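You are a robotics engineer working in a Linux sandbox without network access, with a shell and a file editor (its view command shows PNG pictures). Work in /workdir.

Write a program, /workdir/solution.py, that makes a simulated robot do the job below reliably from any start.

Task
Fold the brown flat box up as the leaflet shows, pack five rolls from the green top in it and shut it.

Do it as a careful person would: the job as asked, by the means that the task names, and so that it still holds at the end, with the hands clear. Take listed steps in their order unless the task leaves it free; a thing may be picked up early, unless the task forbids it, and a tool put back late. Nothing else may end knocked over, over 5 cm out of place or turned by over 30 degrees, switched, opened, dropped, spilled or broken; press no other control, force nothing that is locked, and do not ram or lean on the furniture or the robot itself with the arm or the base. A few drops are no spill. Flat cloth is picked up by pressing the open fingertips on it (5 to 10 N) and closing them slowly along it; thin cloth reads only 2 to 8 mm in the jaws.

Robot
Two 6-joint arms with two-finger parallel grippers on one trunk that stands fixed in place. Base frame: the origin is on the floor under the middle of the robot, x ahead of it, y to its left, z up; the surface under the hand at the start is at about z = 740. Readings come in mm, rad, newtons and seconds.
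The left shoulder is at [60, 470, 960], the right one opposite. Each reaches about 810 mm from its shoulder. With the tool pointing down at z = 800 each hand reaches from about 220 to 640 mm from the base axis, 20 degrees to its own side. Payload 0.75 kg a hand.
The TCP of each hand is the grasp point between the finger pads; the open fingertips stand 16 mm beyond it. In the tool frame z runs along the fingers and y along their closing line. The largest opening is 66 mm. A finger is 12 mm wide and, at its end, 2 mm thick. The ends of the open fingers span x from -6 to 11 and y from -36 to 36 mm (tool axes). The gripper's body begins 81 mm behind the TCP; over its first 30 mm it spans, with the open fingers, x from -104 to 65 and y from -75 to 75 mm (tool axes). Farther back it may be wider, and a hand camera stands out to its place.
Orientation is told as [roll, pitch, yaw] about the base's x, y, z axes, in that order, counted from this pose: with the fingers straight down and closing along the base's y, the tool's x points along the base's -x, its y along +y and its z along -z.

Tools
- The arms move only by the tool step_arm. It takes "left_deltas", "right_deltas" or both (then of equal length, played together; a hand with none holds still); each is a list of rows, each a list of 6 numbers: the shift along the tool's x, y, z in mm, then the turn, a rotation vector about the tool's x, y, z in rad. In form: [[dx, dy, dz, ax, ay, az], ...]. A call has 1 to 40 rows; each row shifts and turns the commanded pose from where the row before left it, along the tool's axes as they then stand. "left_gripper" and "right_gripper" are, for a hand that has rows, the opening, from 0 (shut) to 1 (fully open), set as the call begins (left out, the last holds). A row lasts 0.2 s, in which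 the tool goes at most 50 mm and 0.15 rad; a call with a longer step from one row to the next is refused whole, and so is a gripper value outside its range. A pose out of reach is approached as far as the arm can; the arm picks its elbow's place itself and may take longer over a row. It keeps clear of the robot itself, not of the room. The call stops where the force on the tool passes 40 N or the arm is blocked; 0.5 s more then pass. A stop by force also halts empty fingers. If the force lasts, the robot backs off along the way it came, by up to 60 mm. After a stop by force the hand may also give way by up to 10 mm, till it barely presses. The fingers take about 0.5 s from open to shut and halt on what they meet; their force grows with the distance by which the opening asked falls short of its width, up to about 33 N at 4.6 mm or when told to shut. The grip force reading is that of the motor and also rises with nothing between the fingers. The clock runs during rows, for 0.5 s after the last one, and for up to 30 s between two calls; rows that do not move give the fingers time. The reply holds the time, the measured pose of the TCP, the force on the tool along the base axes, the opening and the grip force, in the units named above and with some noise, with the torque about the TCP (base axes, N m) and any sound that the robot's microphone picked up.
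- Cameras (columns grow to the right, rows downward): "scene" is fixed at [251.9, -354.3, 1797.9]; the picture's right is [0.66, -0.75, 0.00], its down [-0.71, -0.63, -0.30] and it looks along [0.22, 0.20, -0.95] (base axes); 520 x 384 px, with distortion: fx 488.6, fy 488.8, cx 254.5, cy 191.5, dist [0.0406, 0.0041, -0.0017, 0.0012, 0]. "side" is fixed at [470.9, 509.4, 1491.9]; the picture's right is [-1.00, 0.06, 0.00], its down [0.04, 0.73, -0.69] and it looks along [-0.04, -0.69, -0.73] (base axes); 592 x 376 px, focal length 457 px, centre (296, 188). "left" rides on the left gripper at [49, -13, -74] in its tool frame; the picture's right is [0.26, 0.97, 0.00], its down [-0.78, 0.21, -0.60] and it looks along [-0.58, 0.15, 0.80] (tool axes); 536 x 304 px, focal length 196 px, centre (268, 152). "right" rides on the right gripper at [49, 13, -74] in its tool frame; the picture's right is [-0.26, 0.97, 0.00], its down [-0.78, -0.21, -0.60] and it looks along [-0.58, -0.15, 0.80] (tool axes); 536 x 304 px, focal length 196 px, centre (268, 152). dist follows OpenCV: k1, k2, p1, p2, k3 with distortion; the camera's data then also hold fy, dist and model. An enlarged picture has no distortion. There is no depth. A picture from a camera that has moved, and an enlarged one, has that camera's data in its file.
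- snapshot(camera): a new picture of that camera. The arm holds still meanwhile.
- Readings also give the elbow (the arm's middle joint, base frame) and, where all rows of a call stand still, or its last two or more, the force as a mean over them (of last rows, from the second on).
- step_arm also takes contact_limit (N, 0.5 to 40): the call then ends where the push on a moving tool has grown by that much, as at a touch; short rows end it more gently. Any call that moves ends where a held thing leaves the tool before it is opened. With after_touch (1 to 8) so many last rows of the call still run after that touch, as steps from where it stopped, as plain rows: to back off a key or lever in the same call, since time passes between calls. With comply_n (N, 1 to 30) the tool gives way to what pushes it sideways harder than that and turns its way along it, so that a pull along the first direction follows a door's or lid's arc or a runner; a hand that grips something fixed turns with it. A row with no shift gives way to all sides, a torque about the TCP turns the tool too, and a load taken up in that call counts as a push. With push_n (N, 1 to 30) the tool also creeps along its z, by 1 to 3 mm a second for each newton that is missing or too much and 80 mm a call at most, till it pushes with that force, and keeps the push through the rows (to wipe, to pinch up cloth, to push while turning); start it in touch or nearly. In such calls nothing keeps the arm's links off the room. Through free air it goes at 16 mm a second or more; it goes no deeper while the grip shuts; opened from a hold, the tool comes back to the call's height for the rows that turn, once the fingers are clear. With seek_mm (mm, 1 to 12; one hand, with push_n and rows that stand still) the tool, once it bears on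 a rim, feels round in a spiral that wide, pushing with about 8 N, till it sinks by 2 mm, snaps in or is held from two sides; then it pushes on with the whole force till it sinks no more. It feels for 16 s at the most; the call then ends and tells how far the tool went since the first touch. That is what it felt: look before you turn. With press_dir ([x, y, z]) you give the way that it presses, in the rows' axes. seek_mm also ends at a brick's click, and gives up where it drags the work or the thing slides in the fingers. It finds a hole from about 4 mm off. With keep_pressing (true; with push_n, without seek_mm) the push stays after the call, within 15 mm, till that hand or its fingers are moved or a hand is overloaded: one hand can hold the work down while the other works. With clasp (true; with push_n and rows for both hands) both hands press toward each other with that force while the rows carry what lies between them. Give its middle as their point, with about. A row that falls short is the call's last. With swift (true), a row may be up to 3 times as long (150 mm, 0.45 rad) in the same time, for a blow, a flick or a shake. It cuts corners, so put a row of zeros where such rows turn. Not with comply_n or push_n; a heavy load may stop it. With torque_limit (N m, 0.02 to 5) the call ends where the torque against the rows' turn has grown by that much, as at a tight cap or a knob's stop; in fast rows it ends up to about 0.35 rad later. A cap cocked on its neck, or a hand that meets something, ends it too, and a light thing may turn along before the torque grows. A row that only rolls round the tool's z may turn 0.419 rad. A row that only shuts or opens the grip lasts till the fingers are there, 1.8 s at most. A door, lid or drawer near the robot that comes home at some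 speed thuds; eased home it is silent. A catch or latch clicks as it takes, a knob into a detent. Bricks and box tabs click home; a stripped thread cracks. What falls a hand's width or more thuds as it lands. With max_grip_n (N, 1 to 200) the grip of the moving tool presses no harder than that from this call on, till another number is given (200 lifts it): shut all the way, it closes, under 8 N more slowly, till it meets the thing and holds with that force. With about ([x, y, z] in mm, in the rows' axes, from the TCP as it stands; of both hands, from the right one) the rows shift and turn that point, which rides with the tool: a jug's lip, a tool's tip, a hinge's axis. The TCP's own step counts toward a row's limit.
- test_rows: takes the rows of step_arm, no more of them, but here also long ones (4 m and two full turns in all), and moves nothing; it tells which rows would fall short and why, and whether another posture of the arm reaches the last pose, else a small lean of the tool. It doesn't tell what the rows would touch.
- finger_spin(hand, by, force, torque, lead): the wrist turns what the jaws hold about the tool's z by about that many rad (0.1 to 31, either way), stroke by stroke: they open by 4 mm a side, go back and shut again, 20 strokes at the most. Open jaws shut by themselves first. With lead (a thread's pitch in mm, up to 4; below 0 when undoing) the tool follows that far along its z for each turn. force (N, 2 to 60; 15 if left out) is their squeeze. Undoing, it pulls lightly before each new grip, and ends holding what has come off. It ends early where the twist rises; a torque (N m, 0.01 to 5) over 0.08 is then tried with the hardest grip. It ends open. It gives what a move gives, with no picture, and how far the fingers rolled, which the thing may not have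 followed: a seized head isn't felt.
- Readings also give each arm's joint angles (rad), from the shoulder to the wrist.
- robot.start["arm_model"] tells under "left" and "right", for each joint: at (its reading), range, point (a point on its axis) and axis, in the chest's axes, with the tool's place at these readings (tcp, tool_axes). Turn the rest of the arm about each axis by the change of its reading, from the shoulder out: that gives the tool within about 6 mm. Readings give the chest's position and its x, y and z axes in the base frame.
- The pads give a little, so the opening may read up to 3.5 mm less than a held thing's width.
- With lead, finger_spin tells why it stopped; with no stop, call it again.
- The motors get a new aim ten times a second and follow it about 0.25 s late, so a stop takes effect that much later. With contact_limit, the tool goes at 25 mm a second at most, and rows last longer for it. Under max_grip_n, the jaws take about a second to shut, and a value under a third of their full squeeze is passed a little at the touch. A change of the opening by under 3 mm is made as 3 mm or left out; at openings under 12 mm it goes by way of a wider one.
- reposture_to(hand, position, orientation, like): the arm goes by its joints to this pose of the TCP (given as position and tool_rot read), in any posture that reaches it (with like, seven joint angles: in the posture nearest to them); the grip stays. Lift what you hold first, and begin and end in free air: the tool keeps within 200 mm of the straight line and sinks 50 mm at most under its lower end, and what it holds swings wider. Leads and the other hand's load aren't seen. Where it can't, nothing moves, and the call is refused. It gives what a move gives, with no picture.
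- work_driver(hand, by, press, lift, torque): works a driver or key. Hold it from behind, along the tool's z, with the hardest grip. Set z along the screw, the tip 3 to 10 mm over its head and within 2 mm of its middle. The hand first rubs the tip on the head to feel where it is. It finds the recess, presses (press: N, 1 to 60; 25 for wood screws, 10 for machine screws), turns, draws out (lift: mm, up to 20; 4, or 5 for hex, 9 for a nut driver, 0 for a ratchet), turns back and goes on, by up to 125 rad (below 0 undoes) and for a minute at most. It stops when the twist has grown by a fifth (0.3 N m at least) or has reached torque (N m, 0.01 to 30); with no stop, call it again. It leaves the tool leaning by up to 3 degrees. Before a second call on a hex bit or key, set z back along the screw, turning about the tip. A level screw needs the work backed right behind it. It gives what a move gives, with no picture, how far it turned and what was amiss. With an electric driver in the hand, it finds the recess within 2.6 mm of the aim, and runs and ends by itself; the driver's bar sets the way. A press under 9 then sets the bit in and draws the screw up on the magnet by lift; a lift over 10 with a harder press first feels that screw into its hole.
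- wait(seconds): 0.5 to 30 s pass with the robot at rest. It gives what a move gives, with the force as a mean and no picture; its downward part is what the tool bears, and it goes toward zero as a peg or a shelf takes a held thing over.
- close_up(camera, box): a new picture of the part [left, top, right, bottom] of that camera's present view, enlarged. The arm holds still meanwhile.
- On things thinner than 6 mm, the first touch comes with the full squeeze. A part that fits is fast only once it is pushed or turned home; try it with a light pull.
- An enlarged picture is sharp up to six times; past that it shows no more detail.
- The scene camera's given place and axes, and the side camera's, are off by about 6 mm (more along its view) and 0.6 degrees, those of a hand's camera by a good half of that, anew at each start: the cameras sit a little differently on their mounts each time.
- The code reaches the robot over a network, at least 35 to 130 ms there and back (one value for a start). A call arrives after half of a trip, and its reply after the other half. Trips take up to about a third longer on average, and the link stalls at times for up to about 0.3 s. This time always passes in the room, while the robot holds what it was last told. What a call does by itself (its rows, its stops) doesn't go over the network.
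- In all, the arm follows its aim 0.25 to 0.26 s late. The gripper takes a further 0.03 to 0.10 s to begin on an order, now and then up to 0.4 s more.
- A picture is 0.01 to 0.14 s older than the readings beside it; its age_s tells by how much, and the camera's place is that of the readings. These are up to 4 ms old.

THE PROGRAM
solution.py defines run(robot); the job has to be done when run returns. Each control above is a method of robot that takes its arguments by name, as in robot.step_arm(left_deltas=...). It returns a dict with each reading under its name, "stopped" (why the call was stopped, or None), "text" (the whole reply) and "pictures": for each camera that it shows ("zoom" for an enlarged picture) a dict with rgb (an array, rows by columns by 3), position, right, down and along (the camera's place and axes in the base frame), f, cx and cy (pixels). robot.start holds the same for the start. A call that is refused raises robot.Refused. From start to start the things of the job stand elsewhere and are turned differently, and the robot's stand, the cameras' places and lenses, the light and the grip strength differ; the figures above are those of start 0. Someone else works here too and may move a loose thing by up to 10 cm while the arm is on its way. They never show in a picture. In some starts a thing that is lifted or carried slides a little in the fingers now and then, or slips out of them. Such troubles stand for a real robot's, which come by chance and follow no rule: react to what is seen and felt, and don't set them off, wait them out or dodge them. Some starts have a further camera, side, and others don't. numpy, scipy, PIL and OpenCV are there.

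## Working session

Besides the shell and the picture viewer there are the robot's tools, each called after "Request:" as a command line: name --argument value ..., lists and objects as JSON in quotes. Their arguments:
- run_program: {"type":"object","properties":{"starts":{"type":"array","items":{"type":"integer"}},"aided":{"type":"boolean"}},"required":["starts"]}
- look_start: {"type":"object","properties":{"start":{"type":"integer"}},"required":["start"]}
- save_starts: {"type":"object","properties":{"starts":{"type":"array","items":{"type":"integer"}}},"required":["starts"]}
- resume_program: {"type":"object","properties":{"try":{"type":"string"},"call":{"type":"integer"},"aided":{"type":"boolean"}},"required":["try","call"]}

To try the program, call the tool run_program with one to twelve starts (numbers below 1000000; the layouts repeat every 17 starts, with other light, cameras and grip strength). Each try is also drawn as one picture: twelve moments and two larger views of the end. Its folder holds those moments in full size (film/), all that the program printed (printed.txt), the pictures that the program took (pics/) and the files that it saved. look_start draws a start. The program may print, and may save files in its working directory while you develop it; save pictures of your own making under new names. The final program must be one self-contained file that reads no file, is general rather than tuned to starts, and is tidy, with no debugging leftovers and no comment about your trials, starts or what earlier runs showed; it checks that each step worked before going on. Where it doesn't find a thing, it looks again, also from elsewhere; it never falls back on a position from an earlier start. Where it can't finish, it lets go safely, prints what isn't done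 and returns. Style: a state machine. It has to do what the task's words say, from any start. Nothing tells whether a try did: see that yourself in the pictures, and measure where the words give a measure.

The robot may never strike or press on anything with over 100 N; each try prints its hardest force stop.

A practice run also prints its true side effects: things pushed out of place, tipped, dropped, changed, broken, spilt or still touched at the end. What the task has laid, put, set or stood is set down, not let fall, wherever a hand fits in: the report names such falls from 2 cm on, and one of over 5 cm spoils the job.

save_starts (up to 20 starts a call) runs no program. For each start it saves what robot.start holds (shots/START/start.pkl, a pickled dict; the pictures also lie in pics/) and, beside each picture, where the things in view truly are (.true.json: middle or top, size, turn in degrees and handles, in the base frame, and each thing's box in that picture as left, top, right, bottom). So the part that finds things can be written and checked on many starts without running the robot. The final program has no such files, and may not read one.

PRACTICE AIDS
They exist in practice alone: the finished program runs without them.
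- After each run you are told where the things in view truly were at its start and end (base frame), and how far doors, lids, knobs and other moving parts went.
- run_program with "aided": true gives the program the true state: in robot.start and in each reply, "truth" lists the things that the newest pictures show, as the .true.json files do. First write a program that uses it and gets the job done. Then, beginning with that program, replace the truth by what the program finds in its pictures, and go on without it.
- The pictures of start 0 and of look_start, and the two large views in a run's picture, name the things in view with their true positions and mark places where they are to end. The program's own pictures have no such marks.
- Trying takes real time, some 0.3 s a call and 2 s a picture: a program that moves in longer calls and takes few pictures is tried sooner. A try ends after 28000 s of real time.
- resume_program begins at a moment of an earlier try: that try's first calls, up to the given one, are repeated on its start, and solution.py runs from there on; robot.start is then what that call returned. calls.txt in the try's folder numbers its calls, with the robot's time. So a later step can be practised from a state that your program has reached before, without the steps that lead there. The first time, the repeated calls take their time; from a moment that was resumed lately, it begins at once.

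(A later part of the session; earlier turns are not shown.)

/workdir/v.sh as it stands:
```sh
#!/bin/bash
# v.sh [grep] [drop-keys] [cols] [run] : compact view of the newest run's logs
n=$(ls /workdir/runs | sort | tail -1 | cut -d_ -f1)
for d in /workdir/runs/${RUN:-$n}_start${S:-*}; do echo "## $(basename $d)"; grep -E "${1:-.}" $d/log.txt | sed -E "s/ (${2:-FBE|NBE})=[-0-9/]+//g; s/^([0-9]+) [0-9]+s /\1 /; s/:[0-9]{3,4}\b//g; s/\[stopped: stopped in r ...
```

Request:
run_program --starts '[0,1,2,4,6,8,10,14,15]' --aided true

```text
start 0: the program ran to its end; ended at 1414 s after 883 calls; force stops 0; side effects: none; picture: runs/098_start0/film.png
truly, at the start (base frame, mm): brown flat box middle [449.0, -232.0, 741.0], turned -158.0 degrees; roll middle [477.0, 123.0, 750.0], turned 84.0 degrees; brown flat box inside top [449.0, -234.0, 743.0], turned -158.0 degrees; roll middle [327.0, 9.0, 750.0], turned -101.0 degrees; roll middle [566.0, 120.0, 750.0], turned 94.0 degrees; roll middle [440.0, 27.0, 750.0], turned 35.0 degrees; roll middle [355.0, 140.0, 750.0], turned -27.0 degrees; brown flat box right front ear middle [285.0, -182.0, 741.0], turned to -0.0 degrees (shut 90.0, open 0.0); brown flat box wall top middle [397.0, -104.0, 741.0], turned to -0.0 degrees (shut 90.0, open 0.0); brown flat box front wall middle [409.0, -132.0, 741.0], turned to -0.0 degrees (shut 90.0, open 0.0); brown flat box inner wall middle [387.0, -77.0, 741.0], turned to -0.0 degrees (shut 90.0, open 0.0); brown flat box right side middle [325.0, -282.0, 741.0], turned to 0.0 degrees (shut 90.0, open 0.0); brown flat box left front ear middle [532.0, -83.0, 741.0], turned to -0.0 degrees (shut 90.0, open 0.0); brown flat box right back ear middle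 [365.0, -382.0, 741.0], turned to 0.0 degrees (shut 90.0, open 0.0); brown flat box back wall middle [489.0, -333.0, 741.0], turned to -0.0 degrees (shut 90.0, open 0.0); brown flat box left side middle [572.0, -183.0, 741.0], turned to 0.0 degrees (shut 90.0, open 0.0)
truly, at the end (base frame, mm): brown flat box middle [405.0, 62.0, 741.0], turned -179.0 degrees; roll middle [363.0, 17.0, 753.0], turned -63.0 degrees; brown flat box inside top [406.0, 60.0, 743.0], turned -179.0 degrees; roll middle [454.0, 17.0, 753.0], turned 34.0 degrees; roll middle [452.0, 97.0, 753.0], turned 38.0 degrees; roll middle [355.0, 96.0, 753.0], turned -3.0 degrees; roll middle [405.0, 58.0, 753.0], turned -42.0 degrees; hinge pin middle [389.0, 572.0, 759.0], turned -90.0 degrees; hinge pin middle [427.0, 572.0, 759.0], turned -90.0 degrees; hinge pin middle [465.0, 572.0, 759.0], turned -90.0 degrees; pin rest middle [445.0, 575.0, 750.0], turned -90.0 degrees; hinge pin middle [503.0, 572.0, 759.0], turned -90.0 degrees; brown flat box wall top middle [404.0, 140.0, 795.0], turned to 84.1 degrees (shut 90.0, open 0.0); brown flat box right front ear middle [326.0, 138.0, 768.0], turned to 89.6 degrees (shut 90.0, open 0.0); brown flat box front wall middle [404.0, 143.0, 768.0], turned to 89.5 degrees (shut 90.0, open 0.0); brown flat box inner wall middle [404.0, 136.0, 769.0], turned to 95.1 degrees (shut 90.0, open 0.0)
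truly, parts that move: brown flat box right front ear turns from 90 (shut) to 0 (open) degrees: -0 at the start, -14.9 to 168.2 on the way, 89.6 at the end; brown flat box wall top turns from 90 (shut) to 0 (open) degrees: -0 at the start, -0.2 to 98.4 on the way, 84.1 at the end; brown flat box front wall turns from 90 (shut) to 0 (open) degrees: -0 at the start, -0.5 to 90.5 on the way, 89.5 at the end; brown flat box inner wall turns from 90 (shut) to 0 (open) degrees: -0 at the start, -1.4 to 111.3 on the way, 95.1 at the end; brown flat box right side turns from 90 (shut) to 0 (open) degrees: 0 at the start, 0 to 141.9 on the way, 89.5 at the end; brown flat box left front ear turns from 90 (shut) to 0 (open) degrees: -0 at the start, -11.3 to 169.4 on the way, 89.6 at the end; brown flat box right back ear turns from 90 (shut) to 0 (open) degrees: 0 at the start, -14.9 to 171.5 on the way, 89.6 at the end; brown flat box back wall turns from 90 (shut) to 0 (open) degrees: -0 at the start, -0.4 to 90.5 on the way, 87.7 at the end

start 1: the program ran to its end; ended at 1230 s after 737 calls; force stops 1, the hardest at 40 N; side effects: none; picture: runs/098_start1/film.png
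truly, at the start (base frame, mm): brown flat box middle [531.0, -317.0, 741.0], turned 179.0 degrees; roll middle [351.0, 13.0, 750.0], turned -102.0 degrees; brown flat box inside top [531.0, -319.0, 743.0], turned 179.0 degrees; roll middle [556.0, 134.0, 750.0], turned 54.0 degrees; roll middle [578.0, -17.0, 750.0], turned 122.0 degrees; roll middle [490.0, -44.0, 750.0], turned -22.0 degrees; roll middle [433.0, 121.0, 750.0], turned -58.0 degrees; brown flat box right side middle [398.0, -314.0, 741.0], turned to 0.0 degrees (shut 90.0, open 0.0); brown flat box right front ear middle [401.0, -207.0, 741.0], turned to -0.0 degrees (shut 90.0, open 0.0); brown flat box front wall middle [534.0, -209.0, 741.0], turned to -0.0 degrees (shut 90.0, open 0.0); brown flat box right back ear middle [396.0, -422.0, 741.0], turned to 0.0 degrees (shut 90.0, open 0.0); brown flat box back wall middle [529.0, -425.0, 741.0], turned to -0.0 degrees (shut 90.0, open 0.0); brown flat box wall top middle [534.0, -179.0, 741.0], turned to -0.0 degrees (shut 90.0, open 0.0); brown flat box inner wall middle [535.0, -150.0, 741.0], turned to -0.0 degrees (shut 90.0, open 0.0); brown flat box left side middle [665.0, -320.0, 741.0], turned to 0.0 degrees (shut 90.0, open 0.0); brown flat box left front ear middle [667.0, -212.0, 741.0], turned to -0.0 degrees (shut 90.0, open 0.0)
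truly, at the end (base frame, mm): brown flat box middle [493.0, -82.0, 741.0], turned -149.0 degrees; roll middle [330.0, 212.0, 750.0], turned 45.0 degrees; brown flat box inside top [494.0, -84.0, 743.0], turned -149.0 degrees; roll middle [397.0, 214.0, 750.0], turned -52.0 degrees; roll middle [461.0, 214.0, 750.0], turned -77.0 degrees; roll middle [525.0, 215.0, 750.0], turned 162.0 degrees; roll middle [591.0, 214.0, 750.0], turned 0.0 degrees; brown flat box right front ear middle [387.0, -54.0, 767.0], turned to 89.6 degrees (shut 90.0, open 0.0); brown flat box wall top middle [453.0, -15.0, 795.0], turned to 81.5 degrees (shut 90.0, open 0.0); brown flat box front wall middle [451.0, -12.0, 768.0], turned to 89.5 degrees (shut 90.0, open 0.0); brown flat box right back ear middle [468.0, -189.0, 767.0], turned to 87.8 degrees (shut 90.0, open 0.0); brown flat box inner wall middle [455.0, -18.0, 769.0], turned to 97.6 degrees (shut 90.0, open 0.0); brown flat box left back ear middle [601.0, -111.0, 769.0], turned to 87.8 degrees (shut 90.0, open 0.0); brown flat box back wall middle [549.0, -175.0, 742.0], turned to 0.4 degrees (shut 90.0, open 0.0); brown flat box right side middle [402.0, -136.0, 768.0], turned to 91.4 degrees (shut 90.0, open 0.0); brown flat box left side middle [585.0, -27.0, 768.0], turned to 88.8 degrees (shut 90.0, open 0.0)
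truly, parts that move: brown flat box right side turns from 90 (shut) to 0 (open) degrees: 0 at the start, 0 to 141.9 on the way, 91.4 at the end; brown flat box right front ear turns from 90 (shut) to 0 (open) degrees: -0 at the start, -15.6 to 172 on the way, 89.6 at the end; brown flat box front wall turns from 90 (shut) to 0 (open) degrees: -0 at the start, -0.2 to 90.6 on the way, 89.5 at the end; brown flat box right back ear turns from 90 (shut) to 0 (open) degrees: 0 at the start, -15.4 to 171.6 on the way, 87.8 at the end; brown flat box back wall turns from 90 (shut) to 0 (open) degrees: -0 at the start, -2.2 to 8.5 on the way, 0.4 at the end; brown flat box wall top turns from 90 (shut) to 0 (open) degrees: -0 at the start, -0 to 98.4 on the way, 81.5 at the end; brown flat box inner wall turns from 90 (shut) to 0 (open) degrees: -0 at the start, -1.2 to 109.9 on the way, 97.6 at the end; brown flat box left side turns from 90 (shut) to 0 (open) degrees: 0 at the start, 0 to 142.3 on the way, 88.8 at the end

start 2: the program ran to its end; ended at 1140 s after 701 calls; force stops 1, the hardest at 40 N; side effects: none; picture: runs/098_start2/film.png
truly, at the start (base frame, mm): brown flat box middle [435.0, -249.0, 741.0], turned 179.0 degrees; roll middle [347.0, 76.0, 750.0], turned -33.0 degrees; brown flat box inside top [435.0, -250.0, 743.0], turned 179.0 degrees; roll middle [310.0, -24.0, 750.0], turned -65.0 degrees; roll middle [440.0, -20.0, 750.0], turned 10.0 degrees; roll middle [447.0, 82.0, 750.0], turned 29.0 degrees; roll middle [556.0, 22.0, 750.0], turned 82.0 degrees; brown flat box right side middle [302.0, -246.0, 741.0], turned to 0.0 degrees (shut 90.0, open 0.0); brown flat box front wall middle [437.0, -140.0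, 741.0], turned to -0.0 degrees (shut 90.0, open 0.0); brown flat box back wall middle [433.0, -357.0, 741.0], turned to -0.0 degrees (shut 90.0, open 0.0); brown flat box right front ear middle [304.0, -139.0, 741.0], turned to -0.0 degrees (shut 90.0, open 0.0); brown flat box wall top middle [438.0, -111.0, 741.0], turned to -0.0 degrees (shut 90.0, open 0.0); brown flat box right back ear middle [300.0, -354.0, 741.0], turned to 0.0 degrees (shut 90.0, open 0.0); brown flat box inner wall middle [438.0, -81.0, 741.0], turned to -0.0 degrees (shut 90.0, open 0.0); brown flat box left side middle [568.0, -251.0, 741.0], turned to 0.0 degrees (shut 90.0, open 0.0); brown flat box left front ear middle [570.0, -144.0, 741.0], turned to -0.0 degrees (shut 90.0, open 0.0)
truly, at the end (base frame, mm): brown flat box middle [474.0, -89.0, 741.0], turned -161.0 degrees; roll middle [288.0, 215.0, 750.0], turned 26.0 degrees; brown flat box inside top [474.0, -90.0, 743.0], turned -161.0 degrees; roll middle [354.0, 214.0, 750.0], turned -20.0 degrees; roll middle [420.0, 212.0, 750.0], turned 104.0 degrees; roll middle [486.0, 214.0, 750.0], turned 31.0 degrees; roll middle [550.0, 216.0, 750.0], turned -29.0 degrees; brown flat box right front ear middle [376.0, -40.0, 767.0], turned to 89.6 degrees (shut 90.0, open 0.0); brown flat box left back ear middle [572.0, -139.0, 767.0], turned to 87.8 degrees (shut 90.0, open 0.0); brown flat box wall top middle [448.0, -15.0, 795.0], turned to 81.0 degrees (shut 90.0, open 0.0); brown flat box front wall middle [447.0, -11.0, 768.0], turned to 89.5 degrees (shut 90.0, open 0.0); brown flat box inner wall middle [449.0, -18.0, 770.0], turned to 98.2 degrees (shut 90.0, open 0.0); brown flat box left side middle [574.0, -54.0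, 768.0], turned to 91.2 degrees (shut 90.0, open 0.0); brown flat box right side middle [374.0, -123.0, 768.0], turned to 91.4 degrees (shut 90.0, open 0.0); brown flat box back wall middle [509.0, -191.0, 742.0], turned to 0.0 degrees (shut 90.0, open 0.0); brown flat box right back ear middle [427.0, -189.0, 767.0], turned to 87.1 degrees (shut 90.0, open 0.0)
truly, parts that move: brown flat box right side turns from 90 (shut) to 0 (open) degrees: 0 at the start, 0 to 141.9 on the way, 91.4 at the end; brown flat box front wall turns from 90 (shut) to 0 (open) degrees: -0 at the start, -0.3 to 91.1 on the way, 89.5 at the end; brown flat box back wall turns from 90 (shut) to 0 (open) degrees: -0 at the start, -2.3 to 11.1 on the way, 0 at the end; brown flat box right front ear turns from 90 (shut) to 0 (open) degrees: -0 at the start, -15.7 to 172 on the way, 89.6 at the end; brown flat box wall top turns from 90 (shut) to 0 (open) degrees: -0 at the start, -0.1 to 98.4 on the way, 81 at the end; brown flat box right back ear turns from 90 (shut) to 0 (open) degrees: 0 at the start, -15.6 to 168.7 on the way, 87.1 at the end; brown flat box inner wall turns from 90 (shut) to 0 (open) degrees: -0 at the start, -1.3 to 110.2 on the way, 98.2 at the end; brown flat box left side turns from 90 (shut) to 0 (open) degrees: 0 at the start, 0 to 137.7 on the way, 91.2 at the end

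start 4: the program ran to its end; ended at 1176 s after 707 calls; force stops 2, the hardest at 40 N; side effects: none; picture: runs/098_start4/film.png
truly, at the start (base frame, mm): brown flat box middle [448.0, -245.0, 741.0], turned -153.0 degrees; roll middle [291.0, 26.0, 750.0], turned -94.0 degrees; brown flat box inside top [449.0, -246.0, 743.0], turned -153.0 degrees; roll middle [322.0, 142.0, 750.0], turned -15.0 degrees; roll middle [461.0, 38.0, 750.0], turned -16.0 degrees; roll middle [487.0, 123.0, 750.0], turned 118.0 degrees; roll middle [460.0, 256.0, 750.0], turned 69.0 degrees; brown flat box right front ear middle [281.0, -210.0, 741.0], turned to -0.0 degrees (shut 90.0, open 0.0); brown flat box front wall middle [399.0, -148.0, 741.0], turned to -0.0 degrees (shut 90.0, open 0.0); brown flat box right side middle [330.0, -306.0, 741.0], turned to 0.0 degrees (shut 90.0, open 0.0); brown flat box wall top middle [385.0, -122.0, 741.0], turned to -0.0 degrees (shut 90.0, open 0.0); brown flat box inner wall middle [372.0, -96.0, 741.0], turned to -0.0 degrees (shut 90.0, open 0.0); brown flat box right back ear middle [379.0, -401.0, 741.0], turned to 0.0 degrees (shut 90.0, open 0.0); brown flat box back wall middle [498.0, -341.0, 741.0], turned to -0.0 degrees (shut 90.0, open 0.0); brown flat box left front ear middle [517.0, -88.0, 741.0], turned to -0.0 degrees (shut 90.0, open 0.0); brown flat box left side middle [567.0, -184.0, 741.0], turned to 0.0 degrees (shut 90.0, open 0.0)
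truly, at the end (base frame, mm): brown flat box middle [390.0, -33.0, 742.0], turned -179.0 degrees; roll middle [293.0, 208.0, 750.0], turned -12.0 degrees; brown flat box inside top [390.0, -35.0, 743.0], turned -179.0 degrees; roll middle [356.0, 208.0, 750.0], turned 115.0 degrees; roll middle [426.0, 204.0, 750.0], turned 34.0 degrees; roll middle [512.0, 209.0, 750.0], turned -60.0 degrees; roll middle [460.0, 256.0, 750.0], turned 69.0 degrees; brown flat box right front ear middle [312.0, 43.0, 767.0], turned to 89.6 degrees (shut 90.0, open 0.0); brown flat box inner wall middle [388.0, 42.0, 768.0], turned to 85.2 degrees (shut 90.0, open 0.0); brown flat box front wall middle [388.0, 49.0, 768.0], turned to 89.5 degrees (shut 90.0, open 0.0); brown flat box wall top middle [388.0, 46.0, 794.0], turned to 94.0 degrees (shut 90.0, open 0.0); brown flat box right side middle [284.0, -36.0, 768.0], turned to 91.2 degrees (shut 90.0, open 0.0); brown flat box left side middle [496.0, -30.0, 768.0], turned to 91.4 degrees (shut 90.0, open 0.0); brown flat box left front ear middle [465.0, 47.0, 767.0], turned to 89.6 degrees (shut 90.0, open 0.0); brown flat box right back ear middle [316.0, -115.0, 767.0], turned to 86.9 degrees (shut 90.0, open 0.0); brown flat box left back ear middle [470.0, -115.0, 767.0], turned to 78.3 degrees (shut 90.0, open 0.0)
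truly, parts that move: brown flat box right front ear turns from 90 (shut) to 0 (open) degrees: -0 at the start, -9.4 to 167.2 on the way, 89.6 at the end; brown flat box front wall turns from 90 (shut) to 0 (open) degrees: -0 at the start, -0.2 to 90.6 on the way, 89.5 at the end; brown flat box right side turns from 90 (shut) to 0 (open) degrees: 0 at the start, 0 to 140.7 on the way, 91.2 at the end; brown flat box wall top turns from 90 (shut) to 0 (open) degrees: -0 at the start, -0.1 to 98.5 on the way, 94 at the end; brown flat box inner wall turns from 90 (shut) to 0 (open) degrees: -0 at the start, -1.4 to 108.8 on the way, 85.2 at the end; brown flat box right back ear turns from 90 (shut) to 0 (open) degrees: 0 at the start, -9.5 to 168.1 on the way, 86.9 at the end; brown flat box back wall turns from 90 (shut) to 0 (open) degrees: -0 at the start, -2.3 to 9.4 on the way, -1.8 at the end; brown flat box left front ear turns from 90 (shut) to 0 (open) degrees: -0 at the start, -11.5 to 170.7 on the way, 89.6 at the end

start 6: the program ran to its end; ended at 1012 s after 603 calls; force stops 1, the hardest at 40 N; side effects: none; picture: runs/098_start6/film.png
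truly, at the start (base frame, mm): brown flat box middle [450.0, -174.0, 741.0], turned 171.0 degrees; roll middle [397.0, 75.0, 750.0], turned -90.0 degrees; brown flat box inside top [449.0, -176.0, 743.0], turned 171.0 degrees; roll middle [610.0, 74.0, 750.0], turned 110.0 degrees; roll middle [544.0, 189.0, 750.0], turned 81.0 degrees; roll middle [440.0, 222.0, 750.0], turned -47.0 degrees; roll middle [495.0, 76.0, 750.0], turned 17.0 degrees; brown flat box right side middle [318.0, -153.0, 741.0], turned to 0.0 degrees (shut 90.0, open 0.0); brown flat box front wall middle [467.0, -68.0, 741.0], turned to -0.0 degrees (shut 90.0, open 0.0); brown flat box right front ear middle [335.0, -47.0, 741.0], turned to -0.0 degrees (shut 90.0, open 0.0); brown flat box back wall middle [432.0, -281.0, 741.0], turned to -0.0 degrees (shut 90.0, open 0.0); brown flat box right back ear middle [301.0, -259.0, 741.0], turned to 0.0 degrees (shut 90.0, open 0.0); brown flat box wall top middle [472.0, -38.0, 741.0], turned to -0.0 degrees (shut 90.0, open 0.0); brown flat box inner wall middle [476.0, -9.0, 741.0], turned to -0.0 degrees (shut 90.0, open 0.0); brown flat box left side middle [581.0, -196.0, 741.0], turned to 0.0 degrees (shut 90.0, open 0.0); brown flat box left front ear middle [598.0, -90.0, 741.0], turned to -0.0 degrees (shut 90.0, open 0.0)
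truly, at the end (base frame, mm): brown flat box middle [334.0, -145.0, 742.0], turned 150.0 degrees; roll middle [329.0, 208.0, 750.0], turned 15.0 degrees; brown flat box inside top [333.0, -147.0, 743.0], turned 150.0 degrees; roll middle [383.0, 251.0, 750.0], turned -50.0 degrees; roll middle [602.0, 211.0, 750.0], turned 121.0 degrees; roll middle [440.0, 222.0, 750.0], turned -47.0 degrees; roll middle [544.0, 189.0, 750.0], turned 81.0 degrees; brown flat box wall top middle [373.0, -77.0, 795.0], turned to 86.4 degrees (shut 90.0, open 0.0); brown flat box right front ear middle [306.0, -39.0, 767.0], turned to 89.6 degrees (shut 90.0, open 0.0); brown flat box front wall middle [374.0, -74.0, 768.0], turned to 89.5 degrees (shut 90.0, open 0.0); brown flat box inner wall middle [371.0, -80.0, 769.0], turned to 92.8 degrees (shut 90.0, open 0.0); brown flat box left front ear middle [440.0, -115.0, 768.0], turned to 89.6 degrees (shut 90.0, open 0.0); brown flat box left side middle [427.0, -198.0, 768.0], turned to 90.3 degrees (shut 90.0, open 0.0); brown flat box right side middle [242.0, -93.0, 768.0], turned to 91.4 degrees (shut 90.0, open 0.0); brown flat box right back ear middle [228.0, -177.0, 767.0], turned to 86.6 degrees (shut 90.0, open 0.0); brown flat box left back ear middle [359.0, -259.0, 768.0], turned to 72.9 degrees (shut 90.0, open 0.0)
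truly, parts that move: brown flat box right side turns from 90 (shut) to 0 (open) degrees: 0 at the start, 0 to 140.1 on the way, 91.4 at the end; brown flat box front wall turns from 90 (shut) to 0 (open) degrees: -0 at the start, -0.6 to 94.1 on the way, 89.5 at the end; brown flat box right front ear turns from 90 (shut) to 0 (open) degrees: -0 at the start, -11.4 to 165.6 on the way, 89.6 at the end; brown flat box back wall turns from 90 (shut) to 0 (open) degrees: -0 at the start, -1.7 to 8.5 on the way, -0 at the end; brown flat box right back ear turns from 90 (shut) to 0 (open) degrees: 0 at the start, -11.4 to 168.4 on the way, 86.6 at the end; brown flat box wall top turns from 90 (shut) to 0 (open) degrees: -0 at the start, -0 to 98.5 on the way, 86.4 at the end; brown flat box inner wall turns from 90 (shut) to 0 (open) degrees: -0 at the start, -0.1 to 109.8 on the way, 92.8 at the end; brown flat box left side turns from 90 (shut) to 0 (open) degrees: 0 at the start, 0 to 138.9 on the way, 90.3 at the end

start 8: the program ran to its end; ended at 1358 s after 872 calls; force stops 1, the hardest at 40 N; side effects: none; picture: runs/098_start8/film.png
truly, at the start (base frame, mm): brown flat box middle [388.0, -252.0, 741.0], turned -178.0 degrees; roll middle [541.0, 22.0, 750.0], turned 78.0 degrees; brown flat box inside top [388.0, -254.0, 743.0], turned -178.0 degrees; roll middle [358.0, 151.0, 750.0], turned -65.0 degrees; roll middle [452.0, 35.0, 750.0], turned -12.0 degrees; roll middle [493.0, 164.0, 750.0], turned 92.0 degrees; roll middle [309.0, 36.0, 750.0], turned -82.0 degrees; brown flat box front wall middle [384.0, -144.0, 741.0], turned to -0.0 degrees (shut 90.0, open 0.0); brown flat box right side middle [255.0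, -257.0, 741.0], turned to 0.0 degrees (shut 90.0, open 0.0); brown flat box wall top middle [383.0, -114.0, 741.0], turned to -0.0 degrees (shut 90.0, open 0.0); brown flat box right front ear middle [251.0, -149.0, 741.0], turned to -0.0 degrees (shut 90.0, open 0.0); brown flat box back wall middle [392.0, -360.0, 741.0], turned to -0.0 degrees (shut 90.0, open 0.0); brown flat box inner wall middle [382.0, -85.0, 741.0], turned to -0.0 degrees (shut 90.0, open 0.0); brown flat box right back ear middle [259.0, -364.0, 741.0], turned to 0.0 degrees (shut 90.0, open 0.0); brown flat box left side middle [521.0, -247.0, 741.0], turned to 0.0 degrees (shut 90.0, open 0.0); brown flat box left front ear middle [517.0, -140.0, 741.0], turned to -0.0 degrees (shut 90.0, open 0.0)
truly, at the end (base frame, mm): brown flat box middle [403.0, 62.0, 741.0], turned -179.0 degrees; roll middle [405.0, 58.0, 753.0], turned 133.0 degrees; brown flat box inside top [403.0, 61.0, 743.0], turned -179.0 degrees; roll middle [450.0, 99.0, 753.0], turned -109.0 degrees; roll middle [355.0, 18.0, 753.0], turned -110.0 degrees; roll middle [451.0, 19.0, 753.0], turned -55.0 degrees; roll middle [354.0, 100.0, 753.0], turned 36.0 degrees; brown flat box wall top middle [402.0, 141.0, 795.0], turned to 86.5 degrees (shut 90.0, open 0.0); brown flat box right front ear middle [324.0, 139.0, 768.0], turned to 89.6 degrees (shut 90.0, open 0.0); brown flat box front wall middle [402.0, 144.0, 768.0], turned to 89.5 degrees (shut 90.0, open 0.0); brown flat box inner wall middle [402.0, 137.0, 769.0], turned to 92.7 degrees (shut 90.0, open 0.0); brown flat box lid flap middle [402.0, 132.0, 769.0], turned to 86.3 degrees (shut 90.0, open 0.0); brown flat box left front ear middle [479.0,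 142.0, 768.0], turned to 89.6 degrees (shut 90.0, open 0.0); brown flat box right side middle [296.0, 61.0, 768.0], turned to 89.5 degrees (shut 90.0, open 0.0); brown flat box right lid wing middle [302.0, 57.0, 772.0], turned to 91.4 degrees (shut 90.0, open 0.0); brown flat box lid middle [403.0, 55.0, 793.0], turned to 93.5 degrees (shut 90.0, open 0.0)
truly, parts that move: brown flat box front wall turns from 90 (shut) to 0 (open) degrees: -0 at the start, -0.4 to 91.9 on the way, 89.5 at the end; brown flat box right side turns from 90 (shut) to 0 (open) degrees: 0 at the start, 0 to 139 on the way, 89.5 at the end; brown flat box wall top turns from 90 (shut) to 0 (open) degrees: -0 at the start, -0.1 to 98.4 on the way, 86.5 at the end; brown flat box right front ear turns from 90 (shut) to 0 (open) degrees: -0 at the start, -7.7 to 168.7 on the way, 89.6 at the end; brown flat box back wall turns from 90 (shut) to 0 (open) degrees: -0 at the start, -0.5 to 90.5 on the way, 87.6 at the end; brown flat box inner wall turns from 90 (shut) to 0 (open) degrees: -0 at the start, -1.3 to 111.3 on the way, 92.7 at the end; brown flat box right back ear turns from 90 (shut) to 0 (open) degrees: 0 at the start, -7.7 to 170.3 on the way, 89.5 at the end; brown flat box left side turns from 90 (shut) to 0 (open) degrees: 0 at the start, 0 to 141.6 on the way, 89.2 at the end

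start 10: the program ran to its end; ended at 1315 s after 844 calls; force stops 0; side effects: none; picture: runs/098_start10/film.png
truly, at the start (base frame, mm): brown flat box middle [447.0, -235.0, 741.0], turned -156.0 degrees; roll middle [456.0, 54.0, 750.0], turned -2.0 degrees; brown flat box inside top [448.0, -237.0, 743.0], turned -156.0 degrees; roll middle [445.0, 167.0, 750.0], turned 25.0 degrees; roll middle [316.0, 29.0, 750.0], turned -114.0 degrees; roll middle [349.0, 172.0, 750.0], turned -4.0 degrees; roll middle [530.0, 149.0, 750.0], turned 77.0 degrees; brown flat box front wall middle [404.0, -136.0, 741.0], turned to -0.0 degrees (shut 90.0, open 0.0); brown flat box right front ear middle [282.0, -190.0, 741.0], turned to -0.0 degrees (shut 90.0, open 0.0); brown flat box right side middle [325.0, -289.0, 741.0], turned to 0.0 degrees (shut 90.0, open 0.0); brown flat box wall top middle [392.0, -109.0, 741.0], turned to -0.0 degrees (shut 90.0, open 0.0); brown flat box inner wall middle [380.0, -82.0, 741.0], turned to -0.0 degrees (shut 90.0, open 0.0); brown flat box back wall middle [490.0, -334.0, 741.0], turned to -0.0 degrees (shut 90.0, open 0.0); brown flat box right back ear middle [368.0, -387.0, 741.0], turned to 0.0 degrees (shut 90.0, open 0.0); brown flat box left front ear middle [526.0, -83.0, 741.0], turned to -0.0 degrees (shut 90.0, open 0.0); brown flat box left side middle [569.0, -182.0, 741.0], turned to 0.0 degrees (shut 90.0, open 0.0)
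truly, at the end (base frame, mm): brown flat box middle [407.0, 30.0, 741.0], turned -180.0 degrees; roll middle [408.0, 26.0, 753.0], turned 62.0 degrees; brown flat box inside top [407.0, 28.0, 743.0], turned -180.0 degrees; roll middle [455.0, 65.0, 753.0], turned -11.0 degrees; roll middle [358.0, 69.0, 753.0], turned -133.0 degrees; roll middle [453.0, -13.0, 753.0], turned 26.0 degrees; roll middle [359.0, -14.0, 753.0], turned -2.0 degrees; hinge pin middle [389.0, 622.0, 759.0], turned -90.0 degrees; hinge pin middle [427.0, 622.0, 759.0], turned -90.0 degrees; hinge pin middle [465.0, 622.0, 759.0], turned -90.0 degrees; pin rest middle [445.0, 625.0, 750.0], turned -90.0 degrees; hinge pin middle [503.0, 622.0, 759.0], turned -90.0 degrees; brown flat box wall top middle [407.0, 108.0, 795.0], turned to 74.5 degrees (shut 90.0, open 0.0); brown flat box right front ear middle [329.0, 108.0, 768.0], turned to 89.6 degrees (shut 90.0, open 0.0); brown flat box front wall middle [407.0, 112.0, 768.0], turned to 89.7 degrees (shut 90.0, open 0.0); brown flat box inner wall middle [407.0, 105.0, 770.0], turned to 104.5 degrees (shut 90.0, open 0.0)
truly, parts that move: brown flat box front wall turns from 90 (shut) to 0 (open) degrees: -0 at the start, -0.2 to 94.6 on the way, 89.7 at the end; brown flat box right front ear turns from 90 (shut) to 0 (open) degrees: -0 at the start, -10.3 to 167.8 on the way, 89.6 at the end; brown flat box right side turns from 90 (shut) to 0 (open) degrees: 0 at the start, 0 to 140.9 on the way, 89.6 at the end; brown flat box wall top turns from 90 (shut) to 0 (open) degrees: -0 at the start, -0.1 to 83.7 on the way, 74.5 at the end; brown flat box inner wall turns from 90 (shut) to 0 (open) degrees: -0 at the start, -0.1 to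 124.6 on the way, 104.5 at the end; brown flat box back wall turns from 90 (shut) to 0 (open) degrees: -0 at the start, -0.3 to 90.5 on the way, 87.7 at the end; brown flat box right back ear turns from 90 (shut) to 0 (open) degrees: 0 at the start, -10.5 to 172 on the way, 89.8 at the end; brown flat box left front ear turns from 90 (shut) to 0 (open) degrees: -0 at the start, -21.3 to 172 on the way, 89.6 at the end

start 14: the program ran to its end; ended at 966 s after 605 calls; force stops 3, the hardest at 40 N; side effects: band box roll is still touched; band box right side is still touched; picture: runs/098_start14/film.png
truly, at the start (base frame, mm): brown flat box middle [433.0, -153.0, 741.0], turned 178.0 degrees; roll middle [395.0, 122.0, 750.0], turned -10.0 degrees; brown flat box inside top [433.0, -155.0, 743.0], turned 178.0 degrees; roll middle [313.0, 135.0, 750.0], turned -79.0 degrees; roll middle [551.0, 142.0, 750.0], turned 119.0 degrees; roll middle [476.0, 227.0, 750.0], turned 94.0 degrees; roll middle [361.0, 245.0, 750.0], turned -70.0 degrees; brown flat box right front ear middle [305.0, -40.0, 741.0], turned to -0.0 degrees (shut 90.0, open 0.0); brown flat box front wall middle [438.0, -45.0, 741.0], turned to -0.0 degrees (shut 90.0, open 0.0); brown flat box right side middle [300.0, -148.0, 741.0], turned to 0.0 degrees (shut 90.0, open 0.0); brown flat box wall top middle [439.0, -15.0, 741.0], turned to -0.0 degrees (shut 90.0, open 0.0); brown flat box inner wall middle [440.0, 14.0, 741.0], turned to -0.0 degrees (shut 90.0, open 0.0); brown flat box right back ear middle [296.0, -255.0, 741.0], turned to 0.0 degrees (shut 90.0, open 0.0); brown flat box back wall middle [429.0, -261.0, 741.0], turned to -0.0 degrees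 (shut 90.0, open 0.0); brown flat box left front ear middle [570.0, -51.0, 741.0], turned to -0.0 degrees (shut 90.0, open 0.0); brown flat box left side middle [566.0, -158.0, 741.0], turned to 0.0 degrees (shut 90.0, open 0.0)
truly, at the end (base frame, mm): brown flat box middle [411.0, -111.0, 741.0], turned 177.0 degrees; roll middle [280.0, 213.0, 750.0], turned 104.0 degrees; brown flat box inside top [411.0, -113.0, 743.0], turned 177.0 degrees; roll middle [409.0, 201.0, 750.0], turned -58.0 degrees; roll middle [537.0, 214.0, 750.0], turned 8.0 degrees; roll middle [476.0, 227.0, 750.0], turned 94.0 degrees; roll middle [361.0, 245.0, 750.0], turned -70.0 degrees; brown flat box right side middle [306.0, -105.0, 768.0], turned to 91.9 degrees (shut 90.0, open 0.0); brown flat box wall top middle [416.0, -33.0, 797.0], turned to 53.2 degrees (shut 90.0, open 0.0); brown flat box inner wall middle [414.0, -62.0, 796.0], turned to 42.5 degrees (shut 90.0, open 0.0); brown flat box right front ear middle [339.0, -29.0, 767.0], turned to 90.3 degrees (shut 90.0, open 0.0); brown flat box front wall middle [416.0, -30.0, 768.0], turned to 90.4 degrees (shut 90.0, open 0.0); brown flat box right back ear middle [330.0, -187.0, 767.0], turned to 87.1 degrees (shut 90.0, open 0.0); brown flat box left front ear middle [500.0, -56.0, 770.0], turned to 127.1 degrees (shut 90.0, open 0.0); brown flat box back wall middle [405.0, -220.0, 741.0], turned to 0.0 degrees (shut 90.0, open 0.0); brown flat box left side middle [519.0, -118.0, 768.0], turned to 85.8 degrees (shut 90.0, open 0.0)
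truly, parts that move: brown flat box right front ear turns from 90 (shut) to 0 (open) degrees: -0 at the start, -9.5 to 165.1 on the way, 90.3 at the end; brown flat box front wall turns from 90 (shut) to 0 (open) degrees: -0 at the start, -0.3 to 90.7 on the way, 90.4 at the end; brown flat box right side turns from 90 (shut) to 0 (open) degrees: 0 at the start, 0 to 139.3 on the way, 91.9 at the end; brown flat box wall top turns from 90 (shut) to 0 (open) degrees: -0 at the start, -0.1 to 98.5 on the way, 53.2 at the end; brown flat box inner wall turns from 90 (shut) to 0 (open) degrees: -0 at the start, -1.3 to 109.9 on the way, 42.5 at the end; brown flat box right back ear turns from 90 (shut) to 0 (open) degrees: 0 at the start, -9.5 to 168.6 on the way, 87.1 at the end; brown flat box back wall turns from 90 (shut) to 0 (open) degrees: -0 at the start, -2.3 to 11.4 on the way, 0 at the end; brown flat box left front ear turns from 90 (shut) to 0 (open) degrees: -0 at the start, -23.6 to 170.8 on the way, 127.1 at the end

start 15: the program ran to its end; ended at 1163 s after 685 calls; force stops 1, the hardest at 40 N; side effects: none; picture: runs/098_start15/film.png
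truly, at the start (base frame, mm): brown flat box middle [447.0, -162.0, 741.0], turned 175.0 degrees; roll middle [390.0, 80.0, 750.0], turned 10.0 degrees; brown flat box inside top [447.0, -164.0, 743.0], turned 175.0 degrees; roll middle [491.0, 111.0, 750.0], turned 85.0 degrees; roll middle [490.0, 195.0, 750.0], turned 30.0 degrees; roll middle [272.0, 44.0, 750.0], turned -88.0 degrees; roll middle [274.0, 173.0, 750.0], turned -52.0 degrees; brown flat box right side middle [314.0, -151.0, 741.0], turned to 0.0 degrees (shut 90.0, open 0.0); brown flat box right front ear middle [323.0, -44.0, 741.0], turned to -0.0 degrees (shut 90.0, open 0.0); brown flat box front wall middle [455.0, -54.0, 741.0], turned to -0.0 degrees (shut 90.0, open 0.0); brown flat box wall top middle [458.0, -24.0, 741.0], turned to -0.0 degrees (shut 90.0, open 0.0); brown flat box right back ear middle [305.0, -259.0, 741.0], turned to 0.0 degrees (shut 90.0, open 0.0); brown flat box inner wall middle [460.0, 5.0, 741.0], turned to -0.0 degrees (shut 90.0, open 0.0); brown flat box back wall middle [438.0, -270.0, 741.0], turned to -0.0 degrees (shut 90.0, open 0.0); brown flat box left side middle [579.0, -173.0, 741.0], turned to 0.0 degrees (shut 90.0, open 0.0); brown flat box left front ear middle [588.0, -66.0, 741.0], turned to -0.0 degrees (shut 90.0, open 0.0)
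truly, at the end (base frame, mm): brown flat box middle [475.0, -85.0, 742.0], turned -163.0 degrees; roll middle [325.0, 209.0, 750.0], turned 116.0 degrees; brown flat box inside top [475.0, -87.0, 743.0], turned -163.0 degrees; roll middle [389.0, 211.0, 750.0], turned 22.0 degrees; roll middle [280.0, 256.0, 750.0], turned -69.0 degrees; roll middle [274.0, 173.0, 750.0], turned -52.0 degrees; roll middle [490.0, 195.0, 750.0], turned 30.0 degrees; brown flat box right front ear middle [379.0, -32.0, 767.0], turned to 89.6 degrees (shut 90.0, open 0.0); brown flat box wall top middle [452.0, -10.0, 795.0], turned to 81.5 degrees (shut 90.0, open 0.0); brown flat box left back ear middle [571.0, -139.0, 767.0], turned to 88.4 degrees (shut 90.0, open 0.0); brown flat box front wall middle [451.0, -7.0, 768.0], turned to 89.5 degrees (shut 90.0, open 0.0); brown flat box inner wall middle [453.0, -14.0, 769.0], turned to 97.7 degrees (shut 90.0, open 0.0); brown flat box right side middle [373.0, -116.0, 768.0], turned to 91.4 degrees (shut 90.0, open 0.0); brown flat box back wall middle [506.0, -189.0, 742.0], turned to -0.1 degrees (shut 90.0, open 0.0); brown flat box left side middle [576.0, -55.0, 768.0], turned to 91.1 degrees (shut 90.0, open 0.0); brown flat box right back ear middle [424.0, -184.0, 767.0], turned to 86.9 degrees (shut 90.0, open 0.0)
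truly, parts that move: brown flat box right side turns from 90 (shut) to 0 (open) degrees: 0 at the start, 0 to 138.3 on the way, 91.4 at the end; brown flat box right front ear turns from 90 (shut) to 0 (open) degrees: -0 at the start, -7.8 to 166.7 on the way, 89.6 at the end; brown flat box front wall turns from 90 (shut) to 0 (open) degrees: -0 at the start, -0.2 to 90.6 on the way, 89.5 at the end; brown flat box wall top turns from 90 (shut) to 0 (open) degrees: -0 at the start, -0.1 to 98.5 on the way, 81.5 at the end; brown flat box right back ear turns from 90 (shut) to 0 (open) degrees: 0 at the start, -7.8 to 167.9 on the way, 86.9 at the end; brown flat box inner wall turns from 90 (shut) to 0 (open) degrees: -0 at the start, -0 to 110.8 on the way, 97.7 at the end; brown flat box back wall turns from 90 (shut) to 0 (open) degrees: -0 at the start, -2.4 to 7.9 on the way, -0.1 at the end; brown flat box left side turns from 90 (shut) to 0 (open) degrees: 0 at the start, 0 to 139.8 on the way, 91.1 at the end
```

```bash
cd /workdir; ./v.sh "SETBACK|SHOT|Error|Trace" "FBE|NBE|NFE|FFE" 230
```

```text
## 098_start0
!!! SETBACK clear the roll is not in the jaws carry <- shift_roll <- put_rolls_aside <- clear
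!!! SETBACK lid_flaps the box does not look as expected observe <- look_from <- measure_flap <- fold_flap <- lid_flaps
SHOT end front=90 inner=95 rim=84 box 405 62 1 [[363.0, 17.0, 753.0, 0.0], [454.0, 17.0, 753.0, 0.0], [452.0, 97.0, 753.0, 0.0], [355.0, 96.0, 753.0, 0.0], [405.0, 58.0, 753.0, 0.0]]
## 098_start1
!!! SETBACK lock stopped in row 4 (right hand): the force on the tool passed its limit at 40 N (the readings are from after the stop); the commanded pose is now the measured one send <- push <- press_tabs_home <- lock
!!! SETBACK lip_over the box does not look as expected observe <- roll_lip_over <- lip_over
!!! SETBACK lip_over the box does not look as expected observe <- roll_lip_over <- lip_over
!!! SETBACK lip_over the box does not look as expected observe <- roll_lip_over <- lip_over
!!! SETBACK lip_over the box does not look as expected observe <- roll_lip_over <- lip_over
!!! SETBACK lip_over the box does not look as expected observe <- roll_lip_over <- lip_over
SHOT end FS=89 front=90 inner=98 NS=91 rim=82 box 493 -82 31 [[330.0, 212.0, 750.0, 0.0], [397.0, 214.0, 750.0, 0.0], [461.0, 214.0, 750.0, 0.0], [525.0, 215.0, 750.0, 0.0], [591.0, 214.0, 750.0, 0.0]]
## 098_start10
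!!! SETBACK clear a roll is not where it was carry <- shift_roll <- put_rolls_aside <- clear
SHOT end front=90 inner=104 rim=74 box 407 30 0 [[408.0, 26.0, 753.0, 0.0], [455.0, 65.0, 753.0, 0.0], [358.0, 69.0, 753.0, 0.0], [453.0, -13.0, 753.0, 0.0], [359.0, -14.0, 753.0, 0.0]]
## 098_start14
!!! SETBACK far_side the box does not look as expected observe <- look_from <- measure_flap <- fold_flap <- far_side
!!! SETBACK lock stopped in row 4 (right hand): the force on the tool passed its limit at 40 N (the readings are from after the stop); the commanded pose is now the measured one send <- push <- press_tabs_home <- lock
!!! SETBACK lip_over the box does not look as expected observe <- roll_lip_over <- lip_over
!!! SETBACK front_wall the box does not look as expected observe <- bring <- front_wall
!!! SETBACK lock stopped in row 1 (left hand): the force on the tool passed its limit at 40 N (the readings are from after the stop); the commanded pose is now the measured one send <- settle <- push <- squeeze <- push_lip_down <-
!!! SETBACK lip_over stopped in row 1 (left hand): the force on the tool passed its limit at 40 N (the readings are from after the stop); the commanded pose is now the measured one send <- settle <- push <- fold_to <- roll_lip_ove
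SHOT end FS=86 front=90 inner=42 NS=92 rim=53 box 411 -111 -3 [[280.0, 213.0, 750.0, 0.0], [409.0, 201.0, 750.0, 0.0], [537.0, 214.0, 750.0, 0.0], [476.0, 227.0, 750.0, 0.0], [361.0, 245.0, 750.0, 0.0]]
## 098_start15
!!! SETBACK lock stopped in row 4 (right hand): the force on the tool passed its limit at 40 N (the readings are from after the stop); the commanded pose is now the measured one send <- push <- press_tabs_home <- lock
!!! SETBACK lip_over the box does not look as expected observe <- roll_lip_over <- lip_over
!!! SETBACK lip_over the box does not look as expected observe <- roll_lip_over <- lip_over
!!! SETBACK lip_over the box does not look as expected observe <- roll_lip_over <- lip_over
!!! SETBACK lip_over the box does not look as expected observe <- roll_lip_over <- lip_over
!!! SETBACK lip_over the box does not look as expected observe <- roll_lip_over <- lip_over
SHOT end FS=91 front=90 inner=98 NS=91 rim=82 box 475 -85 17 [[325.0, 209.0, 750.0, 0.0], [389.0, 211.0, 750.0, 0.0], [280.0, 256.0, 750.0, 0.0], [274.0, 173.0, 750.0, 0.0], [490.0, 195.0, 750.0, 0.0]]
## 098_start2
!!! SETBACK lock stopped in row 4 (right hand): the force on the tool passed its limit at 40 N (the readings are from after the stop); the commanded pose is now the measured one send <- push <- press_tabs_home <- lock
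!!! SETBACK lip_over the box does not look as expected observe <- roll_lip_over <- lip_over
!!! SETBACK lip_over the box does not look as expected observe <- roll_lip_over <- lip_over
!!! SETBACK lip_over the box does not look as expected observe <- roll_lip_over <- lip_over
!!! SETBACK lip_over the box does not look as expected observe <- roll_lip_over <- lip_over
!!! SETBACK lip_over the box does not look as expected observe <- roll_lip_over <- lip_over
SHOT end FS=91 front=90 inner=98 NS=91 rim=81 box 474 -89 19 [[288.0, 215.0, 750.0, 0.0], [354.0, 214.0, 750.0, 0.0], [420.0, 212.0, 750.0, 0.0], [486.0, 214.0, 750.0, 0.0], [550.0, 216.0, 750.0, 0.0]]
## 098_start4
!!! SETBACK lock stopped in row 4 (right hand): the force on the tool passed its limit at 40 N (the readings are from after the stop); the commanded pose is now the measured one send <- push <- press_tabs_home <- lock
!!! SETBACK lip_over the box does not look as expected observe <- roll_lip_over <- lip_over
!!! SETBACK lip_over the box does not look as expected observe <- roll_lip_over <- lip_over
!!! SETBACK lock stopped in row 4 (right hand): the force on the tool passed its limit at 40 N (the readings are from after the stop) (hand on the other arm); the commanded pose is now the measured one send <- push <- press_tabs_h
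!!! SETBACK lip_over the box does not look as expected observe <- roll_lip_over <- lip_over
!!! SETBACK lock the box does not look as expected observe <- press_tabs_home <- lock
SHOT end FS=91 front=90 inner=85 NS=91 rim=94 box 390 -33 1 [[293.0, 208.0, 750.0, 0.0], [356.0, 208.0, 750.0, 0.0], [426.0, 204.0, 750.0, 0.0], [512.0, 209.0, 750.0, 0.0], [460.0, 256.0, 750.0, 0.0]]
## 098_start6
!!! SETBACK lip the box does not look as expected observe <- bring <- lip
!!! SETBACK lock stopped in row 4 (right hand): the force on the tool passed its limit at 40 N (the readings are from after the stop); the commanded pose is now the measured one send <- push <- press_tabs_home <- lock
!!! SETBACK lip_over the box does not look as expected observe <- roll_lip_over <- lip_over
!!! SETBACK lip_over the box does not look as expected observe <- roll_lip_over <- lip_over
!!! SETBACK lip_over the box does not look as expected observe <- roll_lip_over <- lip_over
!!! SETBACK lip_over the box does not look as expected observe <- roll_lip_over <- lip_over
SHOT end FS=90 front=90 inner=93 NS=91 rim=86 box 334 -145 -30 [[329.0, 208.0, 750.0, 0.0], [383.0, 251.0, 750.0, 0.0], [602.0, 211.0, 750.0, 0.0], [440.0, 222.0, 750.0, 0.0], [544.0, 189.0, 750.0, 0.0]]
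## 098_start8
SHOT end front=90 inner=93 lid=94 NS=90 NW=91 rim=86 tuck=86 box 403 62 1 [[405.0, 58.0, 753.0, 0.0], [450.0, 99.0, 753.0, 0.0], [355.0, 18.0, 753.0, 0.0], [451.0, 19.0, 753.0, 0.0], [354.0, 100.0, 753.0, 0.0]]
```

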